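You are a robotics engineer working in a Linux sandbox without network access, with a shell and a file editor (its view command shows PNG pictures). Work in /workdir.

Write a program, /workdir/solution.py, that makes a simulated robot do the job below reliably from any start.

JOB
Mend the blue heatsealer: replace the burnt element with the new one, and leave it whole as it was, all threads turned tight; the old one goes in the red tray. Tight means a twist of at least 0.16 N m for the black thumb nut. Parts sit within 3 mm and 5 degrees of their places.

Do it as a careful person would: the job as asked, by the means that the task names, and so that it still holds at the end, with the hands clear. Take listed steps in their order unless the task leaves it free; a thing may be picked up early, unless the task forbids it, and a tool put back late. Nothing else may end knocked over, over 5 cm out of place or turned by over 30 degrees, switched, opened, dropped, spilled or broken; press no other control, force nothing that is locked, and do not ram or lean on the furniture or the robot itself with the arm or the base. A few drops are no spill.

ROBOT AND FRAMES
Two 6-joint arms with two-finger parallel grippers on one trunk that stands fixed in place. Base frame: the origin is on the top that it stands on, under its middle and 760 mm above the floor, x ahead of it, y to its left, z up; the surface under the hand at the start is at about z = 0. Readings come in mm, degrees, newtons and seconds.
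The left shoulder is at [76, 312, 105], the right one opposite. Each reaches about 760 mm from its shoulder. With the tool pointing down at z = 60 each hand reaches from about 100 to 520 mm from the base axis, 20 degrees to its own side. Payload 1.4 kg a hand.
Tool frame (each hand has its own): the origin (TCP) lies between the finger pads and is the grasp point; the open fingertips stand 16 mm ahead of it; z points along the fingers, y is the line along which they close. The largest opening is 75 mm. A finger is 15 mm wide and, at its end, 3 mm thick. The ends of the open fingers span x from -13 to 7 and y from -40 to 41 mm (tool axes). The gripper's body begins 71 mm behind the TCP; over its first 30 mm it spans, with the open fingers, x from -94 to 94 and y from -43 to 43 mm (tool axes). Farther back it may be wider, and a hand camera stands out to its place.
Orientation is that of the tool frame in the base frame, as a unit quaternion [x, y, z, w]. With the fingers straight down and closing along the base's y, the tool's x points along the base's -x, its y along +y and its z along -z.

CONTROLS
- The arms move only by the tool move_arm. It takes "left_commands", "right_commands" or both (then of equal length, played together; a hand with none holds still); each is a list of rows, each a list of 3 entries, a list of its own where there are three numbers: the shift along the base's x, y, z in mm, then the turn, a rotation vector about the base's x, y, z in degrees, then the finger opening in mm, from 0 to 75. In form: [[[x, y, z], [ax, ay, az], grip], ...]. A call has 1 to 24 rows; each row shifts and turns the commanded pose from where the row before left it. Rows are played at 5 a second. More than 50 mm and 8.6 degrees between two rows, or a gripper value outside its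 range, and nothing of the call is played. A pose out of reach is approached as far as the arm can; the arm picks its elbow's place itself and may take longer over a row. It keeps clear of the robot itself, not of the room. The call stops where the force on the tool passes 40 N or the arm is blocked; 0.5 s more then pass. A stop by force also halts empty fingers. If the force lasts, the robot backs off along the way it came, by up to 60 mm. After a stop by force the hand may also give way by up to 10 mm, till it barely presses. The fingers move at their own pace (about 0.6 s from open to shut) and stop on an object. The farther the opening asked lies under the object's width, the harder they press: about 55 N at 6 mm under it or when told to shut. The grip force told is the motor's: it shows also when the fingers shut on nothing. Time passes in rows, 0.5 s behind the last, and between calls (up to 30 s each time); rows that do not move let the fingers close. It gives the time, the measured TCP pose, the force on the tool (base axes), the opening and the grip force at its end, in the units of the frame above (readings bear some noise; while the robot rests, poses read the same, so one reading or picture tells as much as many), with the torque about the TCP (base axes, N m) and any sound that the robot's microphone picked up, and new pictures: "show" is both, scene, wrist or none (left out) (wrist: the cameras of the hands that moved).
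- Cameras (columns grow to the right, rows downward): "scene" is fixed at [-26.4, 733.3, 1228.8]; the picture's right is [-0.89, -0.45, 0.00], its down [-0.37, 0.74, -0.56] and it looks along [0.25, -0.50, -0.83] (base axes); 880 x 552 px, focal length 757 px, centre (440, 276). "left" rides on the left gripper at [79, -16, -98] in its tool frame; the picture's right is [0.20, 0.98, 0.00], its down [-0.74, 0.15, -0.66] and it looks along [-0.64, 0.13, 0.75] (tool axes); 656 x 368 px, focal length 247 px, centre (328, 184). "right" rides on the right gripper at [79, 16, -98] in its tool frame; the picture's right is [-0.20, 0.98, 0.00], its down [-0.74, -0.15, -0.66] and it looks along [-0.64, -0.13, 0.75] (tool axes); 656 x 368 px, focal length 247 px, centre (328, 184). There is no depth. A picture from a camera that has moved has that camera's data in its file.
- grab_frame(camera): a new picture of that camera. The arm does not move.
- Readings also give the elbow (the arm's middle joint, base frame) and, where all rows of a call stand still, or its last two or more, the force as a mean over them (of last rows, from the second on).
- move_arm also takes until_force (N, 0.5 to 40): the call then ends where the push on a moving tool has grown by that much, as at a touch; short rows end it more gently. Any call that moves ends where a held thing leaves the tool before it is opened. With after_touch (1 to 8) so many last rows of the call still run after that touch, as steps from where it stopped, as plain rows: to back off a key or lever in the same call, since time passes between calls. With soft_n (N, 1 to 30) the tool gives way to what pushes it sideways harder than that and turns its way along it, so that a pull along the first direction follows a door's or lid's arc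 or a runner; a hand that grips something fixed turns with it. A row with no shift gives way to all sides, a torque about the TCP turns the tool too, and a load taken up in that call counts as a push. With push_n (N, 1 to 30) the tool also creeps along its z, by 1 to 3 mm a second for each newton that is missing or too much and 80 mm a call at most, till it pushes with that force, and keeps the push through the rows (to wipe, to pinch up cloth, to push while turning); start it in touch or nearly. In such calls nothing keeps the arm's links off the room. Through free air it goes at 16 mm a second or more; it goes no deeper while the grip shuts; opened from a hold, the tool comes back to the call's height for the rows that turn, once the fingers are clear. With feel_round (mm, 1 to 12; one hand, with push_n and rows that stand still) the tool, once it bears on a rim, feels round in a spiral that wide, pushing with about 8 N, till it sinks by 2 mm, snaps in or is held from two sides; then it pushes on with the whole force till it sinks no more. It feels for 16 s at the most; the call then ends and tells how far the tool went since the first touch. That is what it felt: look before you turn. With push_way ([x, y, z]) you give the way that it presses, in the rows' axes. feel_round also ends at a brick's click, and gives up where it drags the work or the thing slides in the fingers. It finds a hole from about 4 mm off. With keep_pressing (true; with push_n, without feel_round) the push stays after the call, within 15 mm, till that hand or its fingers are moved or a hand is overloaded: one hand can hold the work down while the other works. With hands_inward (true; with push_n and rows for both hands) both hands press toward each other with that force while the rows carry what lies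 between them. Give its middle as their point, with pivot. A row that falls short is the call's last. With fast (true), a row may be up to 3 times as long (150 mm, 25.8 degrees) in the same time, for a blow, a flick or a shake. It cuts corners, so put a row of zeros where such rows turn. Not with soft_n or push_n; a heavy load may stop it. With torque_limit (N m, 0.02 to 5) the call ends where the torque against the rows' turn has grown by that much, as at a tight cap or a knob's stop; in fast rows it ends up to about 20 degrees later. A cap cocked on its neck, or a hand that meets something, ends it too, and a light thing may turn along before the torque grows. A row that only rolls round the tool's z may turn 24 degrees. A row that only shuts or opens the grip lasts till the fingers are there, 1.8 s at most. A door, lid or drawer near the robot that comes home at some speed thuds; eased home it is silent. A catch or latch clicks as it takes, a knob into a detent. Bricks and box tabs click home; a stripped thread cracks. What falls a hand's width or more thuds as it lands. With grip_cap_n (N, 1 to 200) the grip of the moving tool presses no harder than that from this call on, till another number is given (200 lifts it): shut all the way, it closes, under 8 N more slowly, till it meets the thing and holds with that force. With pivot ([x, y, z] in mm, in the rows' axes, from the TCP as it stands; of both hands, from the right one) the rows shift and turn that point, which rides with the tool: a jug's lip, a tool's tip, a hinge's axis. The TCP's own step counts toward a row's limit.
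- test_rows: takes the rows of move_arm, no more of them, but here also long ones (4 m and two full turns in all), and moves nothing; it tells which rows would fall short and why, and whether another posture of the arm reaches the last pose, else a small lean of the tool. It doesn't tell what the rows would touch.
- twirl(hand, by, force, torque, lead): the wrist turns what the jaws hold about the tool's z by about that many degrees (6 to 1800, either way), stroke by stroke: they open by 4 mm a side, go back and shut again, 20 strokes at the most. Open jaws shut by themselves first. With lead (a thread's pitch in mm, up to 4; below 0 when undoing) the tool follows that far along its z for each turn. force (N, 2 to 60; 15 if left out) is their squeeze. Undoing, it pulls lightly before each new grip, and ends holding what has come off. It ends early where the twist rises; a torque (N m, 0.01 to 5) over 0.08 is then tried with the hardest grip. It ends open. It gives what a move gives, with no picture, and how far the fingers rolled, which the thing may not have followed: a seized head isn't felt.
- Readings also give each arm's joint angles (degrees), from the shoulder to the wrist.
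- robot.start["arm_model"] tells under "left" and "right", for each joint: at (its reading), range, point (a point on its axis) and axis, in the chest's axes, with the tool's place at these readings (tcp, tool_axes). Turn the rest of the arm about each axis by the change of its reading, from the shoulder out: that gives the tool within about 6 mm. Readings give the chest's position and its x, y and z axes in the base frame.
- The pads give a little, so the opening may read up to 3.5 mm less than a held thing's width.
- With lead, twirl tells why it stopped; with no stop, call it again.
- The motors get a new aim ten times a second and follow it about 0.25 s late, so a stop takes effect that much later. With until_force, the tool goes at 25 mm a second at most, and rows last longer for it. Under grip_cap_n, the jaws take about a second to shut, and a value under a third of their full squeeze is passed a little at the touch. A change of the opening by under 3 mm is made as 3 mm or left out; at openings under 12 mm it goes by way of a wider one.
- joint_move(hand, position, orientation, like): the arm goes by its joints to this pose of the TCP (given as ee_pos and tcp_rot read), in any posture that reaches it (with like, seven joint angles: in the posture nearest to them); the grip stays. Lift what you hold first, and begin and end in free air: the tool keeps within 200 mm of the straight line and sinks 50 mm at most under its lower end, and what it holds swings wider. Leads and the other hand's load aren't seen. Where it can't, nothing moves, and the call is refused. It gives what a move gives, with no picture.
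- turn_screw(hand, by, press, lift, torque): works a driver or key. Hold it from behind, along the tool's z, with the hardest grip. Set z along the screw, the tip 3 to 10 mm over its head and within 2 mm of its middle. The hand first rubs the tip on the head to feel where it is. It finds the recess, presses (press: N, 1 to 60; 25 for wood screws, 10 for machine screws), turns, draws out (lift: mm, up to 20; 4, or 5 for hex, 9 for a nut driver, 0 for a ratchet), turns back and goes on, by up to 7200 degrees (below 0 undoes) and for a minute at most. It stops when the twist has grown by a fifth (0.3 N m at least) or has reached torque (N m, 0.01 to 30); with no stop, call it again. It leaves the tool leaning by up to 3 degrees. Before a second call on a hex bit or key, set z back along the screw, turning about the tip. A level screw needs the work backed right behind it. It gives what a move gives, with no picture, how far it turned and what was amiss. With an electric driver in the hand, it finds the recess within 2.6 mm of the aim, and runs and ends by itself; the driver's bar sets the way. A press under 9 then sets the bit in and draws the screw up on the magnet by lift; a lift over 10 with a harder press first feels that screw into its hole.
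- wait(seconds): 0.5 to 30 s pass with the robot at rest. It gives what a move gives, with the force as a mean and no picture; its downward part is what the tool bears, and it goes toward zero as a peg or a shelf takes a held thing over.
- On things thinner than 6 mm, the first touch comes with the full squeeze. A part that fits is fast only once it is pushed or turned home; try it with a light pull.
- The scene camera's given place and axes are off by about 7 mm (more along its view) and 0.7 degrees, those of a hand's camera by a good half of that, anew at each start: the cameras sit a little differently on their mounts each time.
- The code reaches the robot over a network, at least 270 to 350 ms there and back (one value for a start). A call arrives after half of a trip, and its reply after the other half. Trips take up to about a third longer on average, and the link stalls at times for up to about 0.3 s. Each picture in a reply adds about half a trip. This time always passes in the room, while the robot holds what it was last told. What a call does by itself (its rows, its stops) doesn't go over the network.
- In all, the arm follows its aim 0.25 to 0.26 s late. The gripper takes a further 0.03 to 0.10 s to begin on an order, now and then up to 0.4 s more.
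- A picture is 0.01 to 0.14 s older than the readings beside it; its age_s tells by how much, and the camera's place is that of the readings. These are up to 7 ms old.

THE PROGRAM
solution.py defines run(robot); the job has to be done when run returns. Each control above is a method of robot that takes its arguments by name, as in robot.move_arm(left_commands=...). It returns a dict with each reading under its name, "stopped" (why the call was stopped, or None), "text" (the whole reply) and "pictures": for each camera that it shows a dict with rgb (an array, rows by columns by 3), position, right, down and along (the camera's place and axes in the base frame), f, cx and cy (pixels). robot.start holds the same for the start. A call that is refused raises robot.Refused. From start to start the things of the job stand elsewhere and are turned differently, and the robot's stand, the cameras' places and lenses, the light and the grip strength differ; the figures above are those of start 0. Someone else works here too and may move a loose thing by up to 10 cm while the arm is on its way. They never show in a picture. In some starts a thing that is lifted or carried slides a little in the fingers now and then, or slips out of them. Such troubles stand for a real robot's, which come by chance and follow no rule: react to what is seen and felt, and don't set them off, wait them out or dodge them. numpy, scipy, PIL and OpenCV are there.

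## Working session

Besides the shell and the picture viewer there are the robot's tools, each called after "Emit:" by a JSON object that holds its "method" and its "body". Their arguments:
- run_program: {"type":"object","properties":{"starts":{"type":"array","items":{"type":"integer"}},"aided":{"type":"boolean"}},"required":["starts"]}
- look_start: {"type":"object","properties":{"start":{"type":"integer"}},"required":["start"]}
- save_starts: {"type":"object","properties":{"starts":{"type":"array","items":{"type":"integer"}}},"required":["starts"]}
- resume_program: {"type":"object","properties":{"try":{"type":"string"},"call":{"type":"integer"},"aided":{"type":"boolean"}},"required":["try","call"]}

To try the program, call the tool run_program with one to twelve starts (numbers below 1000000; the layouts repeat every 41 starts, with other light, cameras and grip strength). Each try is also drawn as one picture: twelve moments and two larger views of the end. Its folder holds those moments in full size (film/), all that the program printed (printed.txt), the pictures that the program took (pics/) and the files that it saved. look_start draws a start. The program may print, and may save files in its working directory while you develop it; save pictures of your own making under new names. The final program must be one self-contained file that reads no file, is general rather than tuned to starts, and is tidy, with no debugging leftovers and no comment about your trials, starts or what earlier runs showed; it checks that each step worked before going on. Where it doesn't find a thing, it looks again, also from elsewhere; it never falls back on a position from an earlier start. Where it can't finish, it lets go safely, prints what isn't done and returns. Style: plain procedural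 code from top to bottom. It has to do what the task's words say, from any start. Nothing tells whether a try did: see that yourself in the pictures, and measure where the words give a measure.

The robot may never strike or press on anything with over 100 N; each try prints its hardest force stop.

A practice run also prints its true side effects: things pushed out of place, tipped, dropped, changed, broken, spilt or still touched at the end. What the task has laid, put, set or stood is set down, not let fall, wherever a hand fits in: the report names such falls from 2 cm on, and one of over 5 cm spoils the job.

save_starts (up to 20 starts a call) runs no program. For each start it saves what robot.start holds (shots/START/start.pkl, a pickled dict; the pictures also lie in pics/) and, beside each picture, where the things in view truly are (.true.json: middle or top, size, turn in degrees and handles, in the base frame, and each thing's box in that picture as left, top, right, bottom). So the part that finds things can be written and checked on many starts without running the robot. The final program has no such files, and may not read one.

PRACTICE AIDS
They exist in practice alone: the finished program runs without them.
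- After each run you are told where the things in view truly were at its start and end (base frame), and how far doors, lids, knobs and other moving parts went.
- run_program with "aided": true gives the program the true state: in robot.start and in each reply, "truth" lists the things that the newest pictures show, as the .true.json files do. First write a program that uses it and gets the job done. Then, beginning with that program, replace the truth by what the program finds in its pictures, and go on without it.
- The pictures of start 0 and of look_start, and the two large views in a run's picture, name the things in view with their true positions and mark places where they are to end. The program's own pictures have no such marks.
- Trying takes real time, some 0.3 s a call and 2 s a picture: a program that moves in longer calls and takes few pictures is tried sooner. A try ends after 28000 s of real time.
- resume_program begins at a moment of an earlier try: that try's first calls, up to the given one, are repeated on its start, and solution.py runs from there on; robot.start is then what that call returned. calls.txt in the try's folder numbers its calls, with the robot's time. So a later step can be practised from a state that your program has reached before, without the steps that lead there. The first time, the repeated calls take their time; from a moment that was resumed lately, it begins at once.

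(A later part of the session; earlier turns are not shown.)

```bash
cd /workdir && grep -v "swing\|creep\|look .* sealer\|plan" runs/032_start22/log.txt | sed 's/, (\[350.0, -26.0, 73.0\], -125.0, 0)//' | cut -c1-160 | tail -n +12 | head -70
```

```text
[452|870]     held hinge nut 0.62 n16 (154.1 126.7 26.9|-1.0 80.0 -169.9) slid [-2.3 -0.2  0.8 -0.2 -0.   0. ] [([227.0, 233.0, 24.0], -173.0, 73)]
[457|878]     check hinge nut False 0.14 n6 (154.2 127.2 15.2|-0.5 80.1 -169.6) [([224.0, 247.0, 8.0], 174.0, 0)]
[457|878]     check hinge nut False 0.39 n22 (170.4 130.8 26.8|-0.9 77.8 -169.4) [([224.0, 247.0, 8.0], 174.0, 0)]
[457|878]     SEARCH hinge nut None [([224.0, 247.0, 8.0], 174.0, 0)] {5s cpu}
[457|878] inject: the hinge nut did not stay where it was put
[457|878] INJECT topple 165
[459|887]     SEARCH hinge nut (159.7 132.0 8.4|1.6 3.6 -68.3) [([224.0, 247.0, 8.0], 174.0, 0)] {4s cpu}
[461|895]     SEARCH hinge nut (159.2 125.6 -0.1|-0.1 0.0 -33.2) [([224.0, 247.0, 8.0], 174.0, 0)] {5s cpu}
[461|895]   grip hinge nut x -7 pitch 45 at (159.2 125.6 -0.1|-0.1 -0.0 -67.7)
[463|907]     check hinge nut True 0.84 n56 (159.6 127.1 0.4|0.1 0.1 -67.7) [([224.0, 247.0, 8.0], 174.0, 0)]
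[464|908]    <left hand out of reach, approached as far as the arm can: row 1 (row 1: the arm would meet the robot's body; short by 14.0 mm and 1.0 degrees)>
[465|909]     check hinge nut True 0.90 n58 (158.4 128.2 0.8|0.2 0.2 -67.7) [([224.0, 247.0, 8.0], 174.0, 0)]
[466|911]    <left hand out of reach, approached as far as the arm can: row 1 (row 1: the arm would meet the robot's body; short by 4.0 mm and 0.0 degrees)>
[466|911] inject: the left hand fell short
[466|911]   grip hinge nut x -7 pitch 45 at (158.4 128.2 0.8|-0.2 0.1 -168.2)
[468|918]     check hinge nut True 0.87 n56 (159.0 126.9 1.1|-0.4 0.2 -168.2) [([224.0, 247.0, 8.0], 174.0, 0)]
[470|921]     check hinge nut True 0.87 n50 (160.1 126.8 0.9|-0.3 0.3 -168.2) [([224.0, 247.0, 8.0], 174.0, 0)]
[484|937]     held hinge nut 1.00 n25 (161.1 127.3 7.2|0.7 0.0 -168.2) slid [-0.  -0.   1.1  0.3 -0.   0. ] [([225.0, 247.0, 14.0], 176.0, 2)]
[484|937]   took hinge nut opening 24.1 {16 calls}
[484|937] inject: there is no free place for the hinge nut
[484|937] INJECT done [([225.0, 247.0, 14.0], 176.0, 2)]
[484|937] == checkpoint 10 call 484 look 93
[484|937] ===== screw the hinge nut on
[484|937]   span -69 51
[486|973]     held hinge nut 0.96 n23 (163.6 152.4 89.0|1.2 37.0 -87.0) slid [-0.  -0.1 -0.  -0.  -0.   0. ] [([206.0, 252.0, 92.0], -101.0, 37)]
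[486|973]     SEARCH hinge nut None [([206.0, 252.0, 92.0], -101.0, 37)] {4s cpu}
[488|981]     held hinge nut 0.68 n24 (150.1 150.3 92.2|1.3 31.9 -57.6) slid [-2.3 -0.1  1.8  0.1 -5.3  0. ] [([207.0, 243.0, 93.0], -71.0, 37)]
[488|981]     SEARCH hinge nut None [([207.0, 243.0, 93.0], -71.0, 37)] {4s cpu}
[490|990]     held hinge nut 0.64 n21 (165.1 128.8 97.2|0.8 44.5 -157.1) slid [-0.6 -0.   0.3  0.1 -0.   0. ] [([226.0, 246.0, 95.0], -167.0, 49)]
[490|990]     SEARCH hinge nut None [([226.0, 246.0, 95.0], -167.0, 49)] {5s cpu}
[492|1000]     held hinge nut 0.64 n21 (218.3 167.1 96.5|0.9 31.4 -89.2) slid [-0.  -0.   0.   0.1  0.   0. ] [([193.0, 307.0, 96.0], -102.0, 36)]
[492|1000]     SEARCH hinge nut (52.1 45.4 68.9|12.7 30.4 -67.5) [([193.0, 307.0, 96.0], -102.0, 36)] {4s cpu}
[494|1008]     held hinge nut 0.71 n25 (96.9 61.8 155.3|0.9 19.8 -162.7) slid [ 0.2  0.1 -0.1  0.2  0.  -0. ] [([291.0, 177.0, 157.0], -177.0, 25)]
[494|1008]     SEARCH hinge nut None [([291.0, 177.0, 157.0], -177.0, 25)] {4s cpu}
[496|1017]     held hinge nut 0.73 n26 (105.1 126.9 232.1|0.7 7.8 -96.8) slid [-0.1 -0.1 -0.  -0.   0.   0. ] [([231.0, 193.0, 236.0], -111.0, 13)]
[496|1017]     SEARCH hinge nut None [([231.0, 193.0, 236.0], -111.0, 13)]
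[498|1023]     held hinge nut 0.79 n28 (123.3 181.6 137.5|1.0 32.1 -126.1) slid [ 0.3  0.1 -0.1  0.1  0.  -0. ] [([175.0, 208.0, 138.0], -138.0, 37)]
[498|1023]     SEARCH hinge nut None [([175.0, 208.0, 138.0], -138.0, 37)] {4s cpu}
[500|1031]     held hinge nut 0.68 n24 (211.2 135.9 174.0|1.0 19.5 -88.4) slid [-0.3  0.   0.1 -0.   0.  -0. ] [([223.0, 300.0, 176.0], -102.0, 25)]
[500|1031]     SEARCH hinge nut None [([223.0, 300.0, 176.0], -102.0, 25)] {3s cpu}
[502|1038]     held hinge nut 0.76 n27 (126.2 92.1 124.7|1.1 20.1 -113.2) slid [ 0.4 -0.1 -0.1 -0.   0.   0. ] [([266.0, 212.0, 127.0], -127.0, 25)]
[502|1038]     SEARCH hinge nut None [([266.0, 212.0, 127.0], -127.0, 25)] {4s cpu}
[504|1047]     held hinge nut 0.68 n24 (302.8 177.0 140.6|0.3 31.8 -53.0) slid [-0.4  0.1  0.1 -0.  -0.  -0. ] [([180.0, 397.0, 140.0], -65.0, 37)]
[504|1047]     SEARCH hinge nut None [([180.0, 397.0, 140.0], -65.0, 37)] {4s cpu}
[506|1058]     held hinge nut 0.78 n27 (40.6 187.6 125.4|0.8 20.1 -146.2) slid [ 0.4  0.1 -0.2  0.   0.  -0. ] [([167.0, 122.0, 127.0], -160.0, 25)]
[506|1058]     SEARCH hinge nut None [([167.0, 122.0, 127.0], -160.0, 25)] {4s cpu}
[508|1067]     held hinge nut 0.71 n25 (275.1 156.2 148.7|1.3 6.7 -64.8) slid [-0.2 -0.1  0.1  0.  -0.   0. ] [([201.0, 367.0, 152.0], -80.0, 12)]
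[508|1067]     SEARCH hinge nut None [([201.0, 367.0, 152.0], -80.0, 12)] {4s cpu}
[510|1075]     held hinge nut 0.75 n26 (24.5 83.5 125.4|1.0 20.2 -131.3) slid [-0.1  0.1  0.1  0.1 -0.  -0. ] [([273.0, 107.0, 127.0], -145.0, 25)]
[510|1075]     SEARCH hinge nut None [([273.0, 107.0, 127.0], -145.0, 25)] {3s cpu}
[512|1082]     held hinge nut 0.71 n25 (82.4 14.4 170.2|0.8 19.6 -86.3) slid [ 0.1  0.  -0.   0.  -0.  -0. ] [([343.0, 171.0, 173.0], -100.0, 25)]
[512|1082]     SEARCH hinge nut None [([343.0, 171.0, 173.0], -100.0, 25)] {4s cpu}
[514|1090]     held hinge nut 0.83 n20 (12.5 -38.7 130.3|0.8 29.3 -120.6) slid [ 4.4  0.1  7.3 -0.3  9.7  0. ] [([390.0, 100.0, 127.0], -135.0, 25)]
[514|1090]     SEARCH hinge nut None [([390.0, 100.0, 127.0], -135.0, 25)] {4s cpu}
[516|1098]     held hinge nut 0.75 n18 (-78.6 172.2 132.8|-0.1 29.7 -156.7) slid [-2.7  0.7  0.4 -0.2 -0.  -0. ] [([179.0, 6.0, 127.0], -170.0, 25)]
[516|1098]     SEARCH hinge nut None [([179.0, 6.0, 127.0], -170.0, 25)] {3s cpu}
[518|1104]     held hinge nut 0.91 n21 (-82.4 67.5 122.6|0.5 24.4 -141.1) slid [ 0.9 -0.2 -9.6  0.  -5.4  0. ] [([288.0, 0.0, 126.0], -155.0, 25)]
[518|1104]     SEARCH hinge nut (-310.5 79.6 8.1|102.3 0.7 -175.4) [([288.0, 0.0, 126.0], -155.0, 25)] {4s cpu}
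[520|1112]     held hinge nut 0.92 n23 (-209.5 89.9 111.5|0.0 12.5 -176.9) slid [ 1.2 -0.1 -0.3  0.1  0.   0. ] [([261.0, -126.0, 115.0], 168.0, 13)]
[520|1112]     SEARCH hinge nut None [([261.0, -126.0, 115.0], 168.0, 13)] {4s cpu}
[522|1120]     held hinge nut 0.96 n23 (-167.2 136.6 184.0|0.1 12.4 -133.8) slid [ 0.2 -0.3 -0.1 -0.2  0.   0. ] [([217.0, -83.0, 189.0], -149.0, 13)]
[522|1120]     SEARCH hinge nut None [([217.0, -83.0, 189.0], -149.0, 13)] {4s cpu}
[524|1129]     held hinge nut 1.00 n24 (-91.6 -43.2 124.1|0.3 24.2 -131.1) slid [ 0.3 -0.1 -0.1 -0.2  0.   0. ] [([398.0, -7.0, 130.0], -145.0, 25)]
[524|1129]     SEARCH hinge nut None [([398.0, -7.0, 130.0], -145.0, 25)] {4s cpu}
[526|1137]     held hinge nut 0.92 n22 (-192.2 169.4 118.4|-0.4 24.7 -162.1) slid [ 0.1 -0.1 -0.  -0.2  0.   0. ] [([183.0, -110.0, 123.0], -176.0, 25)]
[526|1137]     SEARCH hinge nut (-343.7 92.6 6.7|34.4 -3.3 -52.9) [([183.0, -110.0, 123.0], -176.0, 25)] {4s cpu}
[528|1144]     held hinge nut 0.91 n21 (-241.0 96.5 108.8|-0.4 12.6 -179.4) slid [-0.2 -0.1  0.1 -0.1  0.   0. ] [([254.0, -157.0, 114.0], 166.0, 13)]
[528|1144]     SEARCH hinge nut None [([254.0, -157.0, 114.0], 166.0, 13)] {4s cpu}
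[530|1153]     held hinge nut 1.00 n24 (-196.6 140.8 178.4|-0.0 12.6 -136.1) slid [-0.1  0.3  0.   0.2  0.  -0. ] [([213.0, -113.0, 184.0], -151.0, 13)]
[530|1153]     SEARCH hinge nut None [([213.0, -113.0, 184.0], -151.0, 13)] {4s cpu}
```

```bash
cd /workdir; cat main.py; cat build.sh; wc -l src/*.py dev.py; cat src/a_geom.py src/b_model.py
```

```text
RESUME=('024_start22',10);LAST=99;INJECT={10:('left',lambda arm:topple(arm,'hinge nut',(80,165)))}
cat src/*.py dev.py main.py > solution.py
   83 src/a_geom.py
  146 src/b_model.py
  232 src/c_vision.py
  103 src/c_z_search.py
  239 src/d_arm.py
  173 src/e_plan.py
  224 src/e_see.py
  312 src/f_handle.py
  129 src/g_nut.py
  179 src/h_job.py
  105 dev.py
 1925 total
"""Mend the blue heatsealer: swap its burnt element for the new one.

The hand cameras are matched against edge models of the sealer and its parts. That gives the
parts' poses and, from the sealer, the gap between each arm's readings and its true pose.
Lengths are in mm and angles in degrees. A pose is a 4 x 4 matrix in the base frame. A twist is
a shift and a rotation vector about a given point.
"""
from itertools import product

import cv2
import numpy as np
from scipy.spatial.distance import cdist
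from scipy.spatial.transform import Rotation

EX, EY, EZ = np.eye(3)
ORIGIN = np.zeros(3)


class Trouble(Exception):
    """A step did not work."""


# ---------------------------------------------------------------- geometry

def rot(vector):
    return cv2.Rodrigues(np.radians(np.asarray(vector, float)))[0]


def rotvec(R):
    return Rotation.from_matrix(R).as_rotvec(degrees=True)


def pose(place=ORIGIN, R=np.eye(3)):
    T = np.eye(4)
    T[:3, :3], T[:3, 3] = R, place
    return T


def flat(x, y, z=0.0, yaw=0.0):
    return pose((x, y, z), rot(EZ * yaw))


def inv(T):
    return pose(-T[:3, :3].T @ T[:3, 3], T[:3, :3].T)


def apply(T, points):
    return np.asarray(points) @ T[:3, :3].T + T[:3, 3]


def unit(v):
    return v / np.maximum(np.linalg.norm(v, axis=-1, keepdims=True), 1e-9)


def twist(x, centre):
    R = rot(x[3:])
    return pose(centre + x[:3] - R @ centre, R)


def gap(A, B):
    """The twist about B's origin that takes pose B to pose A."""
    return np.r_[A[:3, 3] - B[:3, 3], rotvec(A[:3, :3] @ B[:3, :3].T)]


def raised(T, height):
    return pose(EZ * height) @ T


def level(T):
    return flat(*T[:3, 3], yaw_of(T))


def yaw_of(T):
    return np.degrees(np.arctan2(T[1, 0], T[0, 0]))


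def tilt_of(T):
    return np.degrees(np.arccos(np.clip(T[2, 2], -1, 1)))


def wrap(angle, period=360.0):
    return (angle + period / 2) % period - period / 2

# ---------------------------------------------------------------- shapes
# An edge sample is a row: point, tangent, the normals of its two faces, radius of its rounding.
# A solid hides edges: a box or an upright cylinder, given by its lowest and highest corner.
# Marks are points of a known tint. A part's origin is in the middle of its underside.

def line(a, b, n1, n2, radius=0.0, step=4.0):
    a, b = np.array(a, float), np.array(b, float)
    count = max(3, int(np.linalg.norm(b - a) / step))
    along = (np.arange(count)[:, None] + 0.5) / count
    return np.c_[a + (b - a) * along, np.tile(np.r_[unit(b - a), n1, n2, radius], (count, 1))]


def ring(centre, radius, count, facing=EZ, outward=1):
    angle = np.arange(count) * 2 * np.pi / count
    out = np.c_[np.cos(angle), np.sin(angle), 0 * angle]
    return np.c_[centre + radius * out, np.cross(EZ, out), np.tile(facing, (count, 1)), outward * out, 0 * angle]


def rectangle(x, y, z, facing=EZ, outward=1):
    return np.concatenate([np.r_[line((-x, s * y, z), (x, s * y, z), facing, outward * s * EY),
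                                 line((s * x, -y, z), (s * x, y, z), facing, outward * s * EX, step=1.5)]
                           for s in (-1, 1)])


def shaft(x, radius, low, high):
    return np.concatenate([line((x, 0, low), (x, 0, high), a * EX, b * EY, radius, 1.5)
                           for a in (-1, 1) for b in (-1, 1)])


def grid(xs, ys, zs):
    return np.stack(np.meshgrid(xs, ys, zs), -1).reshape(-1, 3).astype(float)


def box(x, y, low, high, x0=0.0, y0=0.0):
    return "box", np.array([x0 - x, y0 - y, low]), np.array([x0 + x, y0 + y, high])


def cylinder(radius, low, high, x0=0.0):
    return ("cylinder",) + box(radius, radius, low, high, x0)[1:]


def shape(edges, solids, marks):
    low, high = np.min([s[1] for s in solids], 0), np.max([s[2] for s in solids], 0)
    return {"edges": np.concatenate(edges), "solids": solids, "marks": marks, "low": low, "high": high,
            "skin": grid(*[np.linspace(a, b, 2 + int((b - a) / 14)) for a, b in zip(low, high)])}


STUD_X, PIN_X, DECK, TRAY_FLOOR, REST_TOP = 114.0, 90.0, 60.0, 4.0, 14.0
DIAL = np.array([-78, 46, 30.8])


def body_shape():
    """x runs toward the hinge and y toward the label; the origin is on the table under the element."""
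    r = 5.6
    x0, x1, y, low, high = -132.9 + r, 195.5 - r, 40.1 - r, 4.4 + r, DECK - r
    edges = [line((x0, -y, high), (x0, y, high), EZ, -EX, r, 3), line((x0, -y, low), (x0, y, low), -EZ, -EX, r),
             line((x1, -y, low), (x1, y, low), -EZ, EX, r)]
    solids = [box(162, 38.3, 6, 58.3, 31), box(158, 34.5, 50, DECK, 31), box(20, 30, DECK, 100, 172)]
    for s in (-1, 1):
        stud, pin = s * STUD_X, s * PIN_X
        edges += [line((x0, s * y, high), (140, s * y, high), EZ, s * EY, r),
                  line((x0, s * y, low), (x1, s * y, low), -EZ, s * EY, r, 8),
                  line((x0, s * y, low), (x0, s * y, high), -EX, s * EY, r, 3),
                  line((x1, s * y, low), (x1, s * y, high), EX, s * EY, r, 5),
                  ring((stud, 0, 62), 7, 20), shaft(stud, 2.45, 65, 75.5), ring((stud, 0, 77.5), 1.5, 8),
                  shaft(pin, 1.9, 60.5, 69.5)]
        solids.append(cylinder(2.3, DECK, 77.5, stud))
    label, socket = pose((44.1, 40.3, 30.8), rot(-90 * EX)), pose((-133.1, 0, 27.3), rot(-90 * EY))
    dial = pose(DIAL - 6 * EY, rot(-90 * EX))
    for T, rows in ((label, rectangle(47.2, 15.4, 0)), (socket, rectangle(9.9, 13.4, 0)),
                    (dial, np.r_[ring((0, 0, 11.5), 11, 20), shaft(0, 11, 3, 10)])):
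        if T is not dial:
            rows[:, 9:12] = EZ
        edges.append(np.c_[apply(T, rows[:, :3]), (rows[:, 3:12].reshape(-1, 3) @ T[:3, :3].T).reshape(-1, 9), rows[:, 12]])
    return shape(edges, solids, {"blue": np.r_[grid(range(-125, 151, 25), (-33, 33), [DECK]), grid([-132], (-28, 28), (15, 45))]})


def frame_shape():
    edges, solids = [rectangle(100, 10.1, 3, outward=-1)], []
    for s in (-1, 1):
        edges += [line((s * 127, -24, 3), (s * 127, 24, 3), EZ, s * EX, step=2.5),
                  line((-70, s * 24, 11.7), (70, s * 24, 11.7), EZ, s * EY),
                  line((-70, s * 21.9, 11.7), (70, s * 21.9, 11.7), EZ, -s * EY, step=8),
                  ring((s * STUD_X, 0, 3), 3.1, 12, outward=-1)]
        for e in (-1, 1):
            edges += [line((e * 70, s * 24, 3), (e * 127, s * 24, 3), EZ, s * EY),
                      line((e * 69.7, s * 24, 3), (e * 69.7, s * 24, 11.7), e * EX, s * EY, step=2)]
        solids += [box(70, 1.1, 0, 11.7, 0, s * 22.9), box(127, 6.95, 0, 3, 0, s * 17.05),
                   box(13.5, 24, 0, 3, s * 113.5)]
    return shape(edges, solids, {"plain": grid(range(-120, 121, 30), (-16, 16), [3])})


def cover_shape():
    edges = [rectangle(84, 8.6, 10)]
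    for s in (-1, 1):
        edges += [line((-84, s * 19.9, 2), (84, s * 19.9, 2), EZ, s * EY)]
        edges += [line((e * 84, s * 8.6, 2), (e * 84, s * 19.9, 2), EZ, e * EX, step=2) for e in (-1, 1)]
    return shape(edges, [box(84, 8.6, 0, 10), box(84, 19.9, 0, 2)], {"warm": grid(range(-78, 79, 26), (-14, 0, 14), [2])})


def element_shape(marks):
    edges = [rectangle(97.8, 5.9, 7.4), rectangle(97.8, 5.9, 0, -EZ)]
    for s in (-1, 1):
        edges += [ring((s * PIN_X, 0, 7.4), 2.75, 12, outward=-1), ring((s * PIN_X, 0, 0), 2.75, 12, -EZ, -1),
                  line((s * 82.3, -5.9, 7.4), (s * 82.3, 5.9, 7.4), EZ, EZ, step=2),
                  line((-80, s * 2, 7.7), (80, s * 2, 7.7), EZ, EZ, step=8)]
        edges += [line((s * 97.8, e * 5.9, 0), (s * 97.8, e * 5.9, 7.4), s * EX, e * EY, step=2) for e in (-1, 1)]
    return shape(edges, [box(97.8, 5.9, 0, 7.4)], dict(marks, warm=grid((-95, -85, 85, 95), (-3, 3), [7.4])))


def nut_shape():
    edges = [ring((0, 0, 16), 12.25, 32), ring((0, 0, 5.3), 12.25, 32, -EZ), shaft(0, 12.4, 6, 15),
             ring((0, 0, 16), 2.55, 12, outward=-1), ring((0, 0, 0), 2.55, 12, -EZ, -1),
             ring((0, 0, 0), 6.5, 20, -EZ, 0), shaft(0, 6.5, 0.5, 4.5)]
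    inside = np.concatenate([ring((0, 0, z), radius, 10)[:, :3] for radius, z in ((10.5, 8), (10.5, 13.5), (6, 11))])
    return shape(edges, [cylinder(12.25, 5.3, 16), cylinder(6.5, 0, 5.3)], {"plain": inside, "black": inside})


def tray_shape():
    solids = [box(123, 40.5, 1, TRAY_FLOOR)]
    for s in (-1, 1):
        solids += [box(124, 1, 3, 21, 0, s * 40.5), box(1, 41.5, 3, 21, s * 123)]
    return shape([rectangle(124, 41.5, 21)], solids, {"red": grid(range(-115, 116, 23), (-34, 34), [20])})


TRAY_HULL = np.r_[grid((-125, 125), (-35, 35), (3, 21)), grid((-118, 118), (-42.5, 42.5), (3, 21))]
RIBBON = grid(range(-70, 71, 20), [0], [7.4])
SHAPES = {"sealer": body_shape(), "tray": tray_shape(), "cover": cover_shape(), "frame": frame_shape(),
          "burnt element": element_shape({"dark": RIBBON}), "new element": element_shape({"pale": RIBBON + 3.8 * EY}),
          "end nut": nut_shape(), "hinge nut": nut_shape()}
SEATS = {"burnt element": flat(0, 0, DECK), "new element": flat(0, 0, DECK), "cover": flat(0, 0, DECK),
         "frame": flat(0, 0, DECK + 2), "end nut": flat(-STUD_X, 0, DECK + 5), "hinge nut": flat(STUD_X, 0, DECK + 5)}
NUTS = ("end nut", "hinge nut")
# Where a part is gripped: its width there, and the grasp point's height and place along it.
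GRIPS = {"frame": (48, 18.5, -50), "cover": (17, 20, -45), "burnt element": (12, 18.3, -45),
         "new element": (12, 18.3, -45), "end nut": (24.5, 23.5, 0), "hinge nut": (24.5, 23.5, 0)}

# The outlines of the right hand's shut fingers as its camera sees them, and that camera's mount,
# in the tool frame. The left hand is the mirror image.
FINGERS = (np.array([[4.71, -25.37, -64.17], [6.81, -23.08, -49.73], [6.56, -7.8, -12.49], [6.37, -3.14, 14.93],
                     [5.56, -0.56, 14.81], [-6.05, -0.04, 13.17], [-48.35, -2.47, -34.11]]),
           np.array([[-57.63, 2.34, -45.32], [-9.05, -0.79, 9.75], [4.55, -0.19, 16.2], [6.26, 2.29, 15.25],
                     [6.35, 7.22, -12.55], [6.31, 24.94, -54.71], [6.17, 24.97, -62.33], [-41.98, 24.05, -63.06]]))
MOUNT = pose((78.62, 16.3, -98.21), rot((-29.499, -36.235, 96.816)))
```

```bash
cd /workdir; cat src/c_vision.py src/c_z_search.py
```

```text
# ---------------------------------------------------------------- edge matching

GAMMA = 2.2


def project(view, points):
    local = (points - view["pose"][:3, 3]) @ view["pose"][:3, :3]
    return local[..., :2] / np.maximum(local[..., 2:], 1.0) * view["f"] + view["centre"]


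def softness(rgb):
    """The variance of the camera's blur, from how much some more blur flattens the strongest edges."""
    grey = rgb.astype(np.float32).mean(2)
    sharp, soft = [np.hypot(*np.gradient(image)) for image in (grey, cv2.GaussianBlur(grey, (0, 0), 1.5))]
    edges = (soft >= np.percentile(soft, 96)) & (sharp >= 0.9 * cv2.dilate(sharp, np.ones((3, 3))))
    return 1.5 ** 2 / max(float(np.median(sharp[edges] / (soft[edges] + 1e-6))) ** 2 - 1, 1.7)


def make_view(picture, camera_pose):
    """A picture with its blur evened out in linear light, and its shadows lifted."""
    rgb = picture["rgb"]
    fine, coarse = [cv2.GaussianBlur((rgb.astype(np.float32) + 8) ** GAMMA, (0, 0), size) for size in (0.6, 1.2)]
    light = np.maximum(fine + 2 * max(softness(rgb) - 0.36, 0) * (fine - coarse), fine / 3)
    return {"rgb": rgb, "image": 16 * light ** (0.5 / GAMMA), "pose": camera_pose, "f": picture["f"],
            "centre": np.array([picture["cx"], picture["cy"]]) - 0.5,
            "mask": np.zeros(rgb.shape[:2], bool), "maps": {}}


def edge_maps(view, blur):
    """Edge strength in eight directions, spread by blur pixels."""
    maps = view["maps"]
    if not maps:
        image = cv2.GaussianBlur(view["image"], (0, 0), 0.8)
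        gx, gy = cv2.Sobel(image, -1, 1, 0) / 8, cv2.Sobel(image, -1, 0, 1) / 8
        xx, xy, yy = (gx * gx).sum(2), (gx * gy).sum(2), (gy * gy).sum(2)
        strength, angle = (xx + yy) / (xx + yy + 36) * ~view["mask"], 0.5 * np.arctan2(2 * xy, xx - yy)
        maps[0] = [(strength * np.cos(angle - k * np.pi / 8) ** 8).astype(np.float32) for k in range(8)]
    if blur not in maps:
        maps[blur] = np.stack([cv2.GaussianBlur(m, (0, 0), blur) for m in maps[0]]) * np.sqrt(1 + blur ** 2 / 2)
    return maps[blur]


def outline(edges, T, eye):
    """The points and tangents of the edges of a shape at pose T, and which of them face the eye."""
    points, radius = apply(T, edges[:, :3]), edges[:, 12]
    tangents, n1, n2 = [edges[:, i:i + 3] @ T[:3, :3].T for i in (3, 6, 9)]
    sight = unit(eye - points)
    side = unit(np.cross(tangents, sight))
    side *= np.sign((side * (n1 + n2)).sum(1))[:, None]
    points = points + radius[:, None] * unit(side + sight * (radius / np.linalg.norm(eye - points, axis=1))[:, None])
    a, b = (n1 * unit(eye - points)).sum(1), (n2 * unit(eye - points)).sum(1)
    return points, tangents, np.where(radius > 0, a * b < 0, np.maximum(a, b) > 0.2)


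def hidden(points, eye, items):
    behind = np.zeros(len(points), bool)
    for form, T in items:
        start = apply(inv(T), eye)
        ray = apply(inv(T), points) - start + 1e-9
        length = np.linalg.norm(ray, axis=1)
        for kind, low, high in form["solids"]:
            a, b = (low - start) / ray, (high - start) / ray
            enter, leave = np.minimum(a, b).max(1), np.maximum(a, b).min(1)
            if kind == "cylinder":
                off, square = start[:2] - (low + high)[:2] / 2, (ray[:, :2] ** 2).sum(1)
                middle = -ray[:, :2] @ off / square
                half = np.sqrt(np.maximum(middle ** 2 - (off @ off - (high[0] - low[0]) ** 2 / 4) / square, 0))
                enter, leave = np.maximum(enter, middle - half), np.minimum(leave, middle + half)
            behind |= (np.minimum(leave, 1) - np.maximum(enter, 0)) * length > 0.5
    return behind


def in_picture(view, points):
    u = project(view, points)
    height, width = view["mask"].shape
    inside = (u > 3).all(-1) & (u < (width - 4, height - 4)).all(-1)
    inside &= (points - view["pose"][:3, 3]) @ view["pose"][:3, 2] > 15
    inside[inside] = ~view["mask"][u[inside][:, 1].astype(int), u[inside][:, 0].astype(int)]
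    return inside


def fair_shares(slants):
    """Weights by which the few edges across a long thing count as much as the many along it."""
    lengthwise = np.abs(slants) > 0.95
    shares = 1 / np.maximum(np.where(lengthwise, lengthwise.sum(), (~lengthwise).sum()), 20)
    return shares / shares.sum()


def visible_edges(view, items, others=()):
    """Points of the items' edges that the view should show, their normals in the picture and their weights."""
    eye = view["pose"][:3, 3]
    points, tangents, seen = map(np.concatenate, zip(*[outline(form["edges"], T, eye) for form, T in items]))
    seen &= in_picture(view, points)
    seen[seen] = ~hidden(points[seen], eye, list(items) + list(others))
    apart = np.unique(project(view, points[seen]) // 2 @ (1, 1000), return_index=True)[1]
    points, tangents = points[seen][apart], tangents[seen][apart]
    along = unit(project(view, points + 0.1 * tangents) - project(view, points))
    return points, np.c_[along[:, 1], -along[:, 0]], fair_shares(tangents @ items[0][1][:3, 0])


def pixel_rates(view, points, centre):
    """How the points move in the picture under a twist about centre."""
    R = view["pose"][:3, :3]
    local = (points - view["pose"][:3, 3]) @ R
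    rates = np.zeros((len(points), 2, 3))
    rates[:, 0, 0] = rates[:, 1, 1] = 1 / local[:, 2]
    rates[:, :, 2] = -local[:, :2] / local[:, 2:] ** 2
    rates = view["f"] * rates @ R.T
    return np.concatenate([rates, np.radians(np.cross((points - centre)[:, None], rates))], 2)


def rough_twist(view, points, normals, shares, centre, spread, rng):
    """Random search, from blurred to sharp, for the twist that lays the edges on the picture's."""
    way = np.round(np.arctan2(normals[:, 1], normals[:, 0]) * 8 / np.pi).astype(int) % 8
    u, rates = project(view, points).astype(np.float32), pixel_rates(view, points, centre).astype(np.float32)
    height, width = view["mask"].shape
    reach = np.sqrt(((rates * spread) ** 2).sum((1, 2)).mean())
    stiffness = np.einsum("nij,nik->jk", rates, rates) / len(points)
    trials = np.r_[np.zeros((1, 6)), rng.normal(size=(3000, 6)) * spread]
    for blur in np.repeat([b for b in (8, 5, 3, 2, 1.2, 0.8) if b <= max(reach / 3, 0.8)], 2):
        at = u + 0.5 + np.einsum("nij,mj->mni", rates, trials.astype(np.float32), optimize=True)
        x, y = np.clip(at[..., 0], 0, width - 1).astype(int), np.clip(at[..., 1], 0, height - 1).astype(int)
        score = edge_maps(view, blur)[way, y, x] @ (shares / shares.sum()) - 0.004 * ((trials / spread) ** 2).sum(1)
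        best = trials[np.argsort(-score)[:60]]
        scatter = np.linalg.inv(stiffness / (blur / 2) ** 2 + np.diag(1 / (0.4 * spread) ** 2))
        trials = np.r_[best, np.repeat(best, 24, 0) + rng.multivariate_normal(np.zeros(6), scatter, 60 * 24)]
    return best[0]


def profiles(image, u, normals, reach):
    """Differences across the edge, in linear light, at half-pixel steps along each normal."""
    steps = np.arange(-reach - 1, reach + 1.01, 0.5)
    along, total = np.c_[-normals[:, 1], normals[:, 0]], 0
    for k in (-1, 0, 1):
        at = (u[:, None] + steps[:, None] * normals[:, None] + k * along[:, None]).astype(np.float32)
        total = total + cv2.remap(image, at[..., 0], at[..., 1], cv2.INTER_LINEAR, borderMode=cv2.BORDER_REPLICATE)
    mean = total.mean(1, keepdims=True)
    light = (total / mean) ** (2 * GAMMA) * mean / (6 * GAMMA)
    return light[:, 2:] - light[:, :-2], steps[2:-2]


def nearest_peaks(slopes, steps):
    """Offset and weight of the strong, near peak in each profile."""
    a, b, c = slopes[:, :-2], slopes[:, 1:-1], slopes[:, 2:]
    peak = (b >= a) & (b > c) & (b > 4)
    pick = np.arange(len(b)), (peak * np.sqrt(np.abs(b)) * np.exp(-1.4 * (steps / steps[-1]) ** 2)).argmax(1)
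    a, b, c = a[pick], b[pick], c[pick]
    offsets = steps[pick[1]] + 0.25 * np.clip((a - c) / np.minimum(a - 2 * b + c, -1e-6), -1, 1)
    return offsets, peak[pick] * b * b / (b * b + 100)


def robust_step(rates, offsets, weights, x, spread, reach):
    step = np.zeros(len(x))
    for _ in range(4):
        weighted = rates.T * weights / (1 + ((offsets - rates @ step) / (0.22 * reach)) ** 2) ** 2
        information = weighted @ rates + np.diag(1 / spread ** 2)
        step = np.linalg.solve(information, weighted @ offsets - x / spread ** 2)
    matched = (np.abs(offsets - rates @ step) < 1) & (weights > 0.2)
    return step, np.linalg.inv(information), matched


def fit(view, items, centre, spread, others=(), tries=1):
    """Move the items as one body, by about spread at most, so that their edges match the view.

    Gives the move, its twist and covariance, and the share and count of the edge points matched.
    """
    spread, rng = np.array(spread, float), np.random.default_rng(0)
    best = {"move": np.eye(4), "twist": np.zeros(6), "cov": np.diag(spread ** 2), "share": 0.0, "count": 0, "score": -9}
    for attempt in range(tries + 1):
        x = np.zeros(6)
        for stage in ("wide", "narrow")[:2 * (attempt > 0)] + (4, 3, 3, 2, 2, 2):
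            points, normals, shares = visible_edges(view, [(form, twist(x, centre) @ T) for form, T in items], others)
            if len(points) < 12:
                break
            if isinstance(stage, str):
                some = rng.permutation(len(points))[:300]
                x = x + rough_twist(view, points[some], normals[some], shares[some], centre + x[:3],
                                    spread if stage == "wide" else spread / 3, rng)
                continue
            slopes, steps = profiles(view["image"], project(view, points), normals, stage)
            offsets, weights = nearest_peaks(np.linalg.norm(slopes, axis=2), steps)
            rates = np.einsum("ni,nij->nj", normals, pixel_rates(view, points, centre + x[:3]))
            step, cov, matched = robust_step(rates, offsets, weights, x, spread, stage)
            x = x + step
        else:
            score = (matched * np.sqrt(weights)) @ shares - 0.003 * ((x / spread) ** 2).sum()
            if score > best["score"]:
                best = {"move": twist(x, centre), "twist": x, "cov": cov, "share": matched @ shares,
                        "count": int(matched.sum()), "score": score}
    return best


def mount_pose(hand, error):
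    T = MOUNT @ twist(error, ORIGIN)
    return T if hand == "right" else np.diag([1.0, -1, 1, 1]) @ T @ np.diag([-1.0, 1, 1, 1])


def finger_mask(hand, view, mount, opening):
    half = opening / 2
    parts = (np.r_[FINGERS[0], [[-60, 0, -66], [6, -26, -72]]] - EY * half, np.r_[FINGERS[1], [[-60, 0, -66]]] + EY * half,
             np.array([[-50, -70, -62], [-50, 70, -62], [20, 70, -95], [20, -70, -95]]),
             np.array([[-10, -27, -62], [-10, 45, -62], [10, 45, -80], [10, -27, -80]]) - EY * half)
    mask = np.zeros(view["mask"].shape, np.uint8)
    for corners in parts:
        u = project(dict(view, pose=mount), corners * (1, 1 if hand == "right" else -1, 1))
        cv2.fillPoly(mask, [np.round(u).astype(np.int32)], 1)
    return cv2.dilate(mask, np.ones((7, 7), np.uint8)) > 0


def fit_mount(hand, picture, opening):
    """Find how the camera sits on the hand from the outline of the dark fingers."""
    view = make_view(picture, MOUNT)
    light = view["image"].max(2)
    light = light if hand == "right" else light[:, ::-1].copy()
    rows = np.concatenate([line(a, b, EZ, EZ, step=2) for finger, s in zip(FINGERS, (-1, 1))
                           for a, b in zip(finger[:-1] + s * EY * opening / 2, finger[1:] + s * EY * opening / 2)])
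    rows = rows[project(view, rows[:, :3])[:, 1] < 295]
    spread, error = np.array([2.3, 2.3, 4.6, 0.25, 0.25, 0.25]), np.zeros(6)

    def pixels(x, shift=0.0):
        return project(dict(view, pose=mount_pose("right", x)), rows[:, :3] + shift * rows[:, 3:6])

    for reach in (30, 24, 16, 10, 6, 4, 3, 2, 2):
        u = pixels(error)
        normals = unit(pixels(error, 0.1) - u)[:, ::-1] * (1, -1)
        offsets, weights = nearest_peaks(*profiles(light, u, normals, reach))
        rates = np.stack([((pixels(error + 0.01 * e) - u) * normals).sum(1) / 0.01 for e in np.eye(6)], 1)
        step, _, matched = robust_step(rates, offsets, weights, error, 2 * spread, reach * (1 + (reach > 5)))
        error = error + step
    return mount_pose(hand, error), matched.mean()

def fit_part(view, name, T, spread, others=(), centre=ORIGIN, tries=1):
    """Match a part near pose T; spread and centre are in its own axes."""
    local = dict(view, pose=inv(T) @ view["pose"])
    found = fit(local, [(SHAPES[name], np.eye(4))], np.array(centre, float), spread,
                [(form, inv(T) @ at) for form, at in others], tries)
    return dict(found, pose=T @ found["move"])


# ---------------------------------------------------------------- searching a picture

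def tint_maps(view):
    """How well each pixel has each tint, from -1 to 1, and 0 where the picture tells nothing."""
    maps = view["maps"]
    if "tints" not in maps:
        colour = cv2.GaussianBlur(view["rgb"].astype(np.float32) + 10, (0, 0), 0.7)
        colour /= np.median((colour / colour.mean(2, keepdims=True))[::4, ::4].reshape(-1, 3), 0)
        r, g, b = colour.transpose(2, 0, 1)
        light = colour.mean(2) / np.median(colour.mean(2)[:len(r) * 3 // 5])
        cold = (b - r) / np.maximum(r, b)
        tints = {"blue": (cold - 0.17) / 0.12, "red": np.minimum((r - g) / r - 0.33, 0.2 - (g - b) / r) / 0.08,
                 "warm": np.minimum(-cold - 0.2, (g - b) / r - 0.1) / 0.08, "plain": (0.2 - np.abs(cold)) / 0.08,
                 "black": np.maximum(0.85 - light, 0) / 0.3, "dark": (0.85 - light) / 0.2,
                 "pale": np.minimum((light - 0.85) / 0.2, (0.2 - np.abs(cold)) / 0.08)}
        maps["tints"] = {tint: np.clip(value, -1, 1) * usable_pixels(view) for tint, value in tints.items()}
    return maps["tints"]


def usable_pixels(view):
    return np.pad(~view["mask"][2:-2, 2:-2], 2)


def pixels_of(view, local):
    height, width = view["mask"].shape
    u = local[..., :2] / np.maximum(local[..., 2:], 1) * view["f"] + view["centre"] + 0.5
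    return np.clip(u[..., 1], 0, height - 1).astype(int), np.clip(u[..., 0], 0, width - 1).astype(int)


def tint_scores(view, form, guesses):
    seen_from = inv(view["pose"]) @ guesses
    turn, place = seen_from[:, :3, :3].transpose(0, 2, 1), seen_from[:, None, :3, 3]
    return np.mean([tint_maps(view)[tint][pixels_of(view, points @ turn + place)].mean(1)
                    for tint, points in form["marks"].items()], 0)


def edge_scores(view, edges, guesses, blur):
    seen_from = (inv(view["pose"]) @ guesses).astype(np.float32)
    turn, place = seen_from[:, :3, :3].transpose(0, 2, 1), seen_from[:, None, :3, 3]
    rounded = edges[:, :3] + edges[:, 12:] * unit(edges[:, 6:9] + edges[:, 9:12])
    points, tangents, n1, n2 = [v.astype(np.float32) @ turn for v in (rounded, edges[:, 3:6], edges[:, 6:9], edges[:, 9:12])]
    points += place
    a, b = (n1 * points).sum(2), (n2 * points).sum(2)
    facing = np.where(edges[:, 12] > 0, a * b < 0, np.minimum(a, b) < 0)
    along = tangents[..., :2] * points[..., 2:] - points[..., :2] * tangents[..., 2:]
    way = np.round(np.arctan2(-along[..., 0], along[..., 1]) * 8 / np.pi).astype(int) % 8
    rows, columns = pixels_of(view, points)
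    strength = (np.minimum(edge_maps(view, blur)[way, rows, columns], 0.7) - 0.2) * usable_pixels(view)[rows, columns]
    return (strength * facing).sum(1) / np.maximum(facing.sum(1), 1)


def search(view, form, guesses, slack):
    """The few poses that suit the picture best, climbing from the guesses; slack is a twist's size."""
    if len(guesses) < 200:
        return []
    rng = np.random.default_rng(0)
    edges = form["edges"][~hidden(form["edges"][:, :3] + 0.6 * EZ, 2000 * EZ, form.get("covers", ()))]
    shares = fair_shares(edges[:, 3])
    edges = edges[rng.choice(len(edges), min(len(edges), 110), replace=False, p=shares)]
    grain = np.median(np.linalg.norm(guesses[:, :3, 3] - view["pose"][:3, 3], axis=1)) / view["f"]
    coarse = min((form["high"] - form["low"])[:2].mean() / grain / 6, 6)

    def scores(poses, blur):
        return edge_scores(view, edges, poses, blur) + 0.15 * tint_scores(view, form, poses)

    blurs = [blur for blur in (5, 3, 2, 1.2) if blur <= max(coarse, 1.2)]
    best = guesses[np.argsort(-scores(guesses, blurs[0]))[:160]]
    for blur in np.repeat(blurs, 3):
        steps = rng.normal(size=(len(best), 16, 6)) * slack * blur * grain * rng.random((len(best), 16, 1))
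        steps[:, 0] = 0
        moves = np.tile(np.eye(4), (len(best), 16, 1, 1))
        moves[..., :3, 3] = steps[..., :3]
        moves[..., :3, :3] = Rotation.from_rotvec(steps[..., 3:].reshape(-1, 3), degrees=True).as_matrix().reshape(-1, 16, 3, 3)
        trials = best[:, None] @ moves
        score = scores(trials.reshape(-1, 4, 4), blur).reshape(-1, 16)
        best = trials[np.arange(len(best)), score.argmax(1)][np.argsort(-score.max(1))]
    few = []
    for T in best:
        if len(few) < 6 and all(np.linalg.norm(gap(T, other) * (1, 1, 1, 0.3, 0.3, 0.3)) > 12 for other in few):
            few.append(T)
    return few


def scatter(view, near, reach, heights, yaws=(0, 360)):
    """Level poses at the given heights, spread over the part of a disc that the view shows."""
    rng = np.random.default_rng(0)
    radius, angle = reach * np.sqrt(rng.random(200000)), rng.uniform(0, 2 * np.pi, 200000)
    places = np.c_[near[0] + radius * np.cos(angle), near[1] + radius * np.sin(angle), rng.choice(heights, 200000)]
    places = places[in_picture(dict(view, mask=view["mask"] & False), places)][:40000]
    guesses = np.tile(np.eye(4), (len(places), 1, 1))
    guesses[:, :3, :3] = Rotation.from_rotvec(np.outer(rng.uniform(*yaws, len(places)), EZ), degrees=True).as_matrix()
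    guesses[:, :3, 3] = places
    return guesses
```

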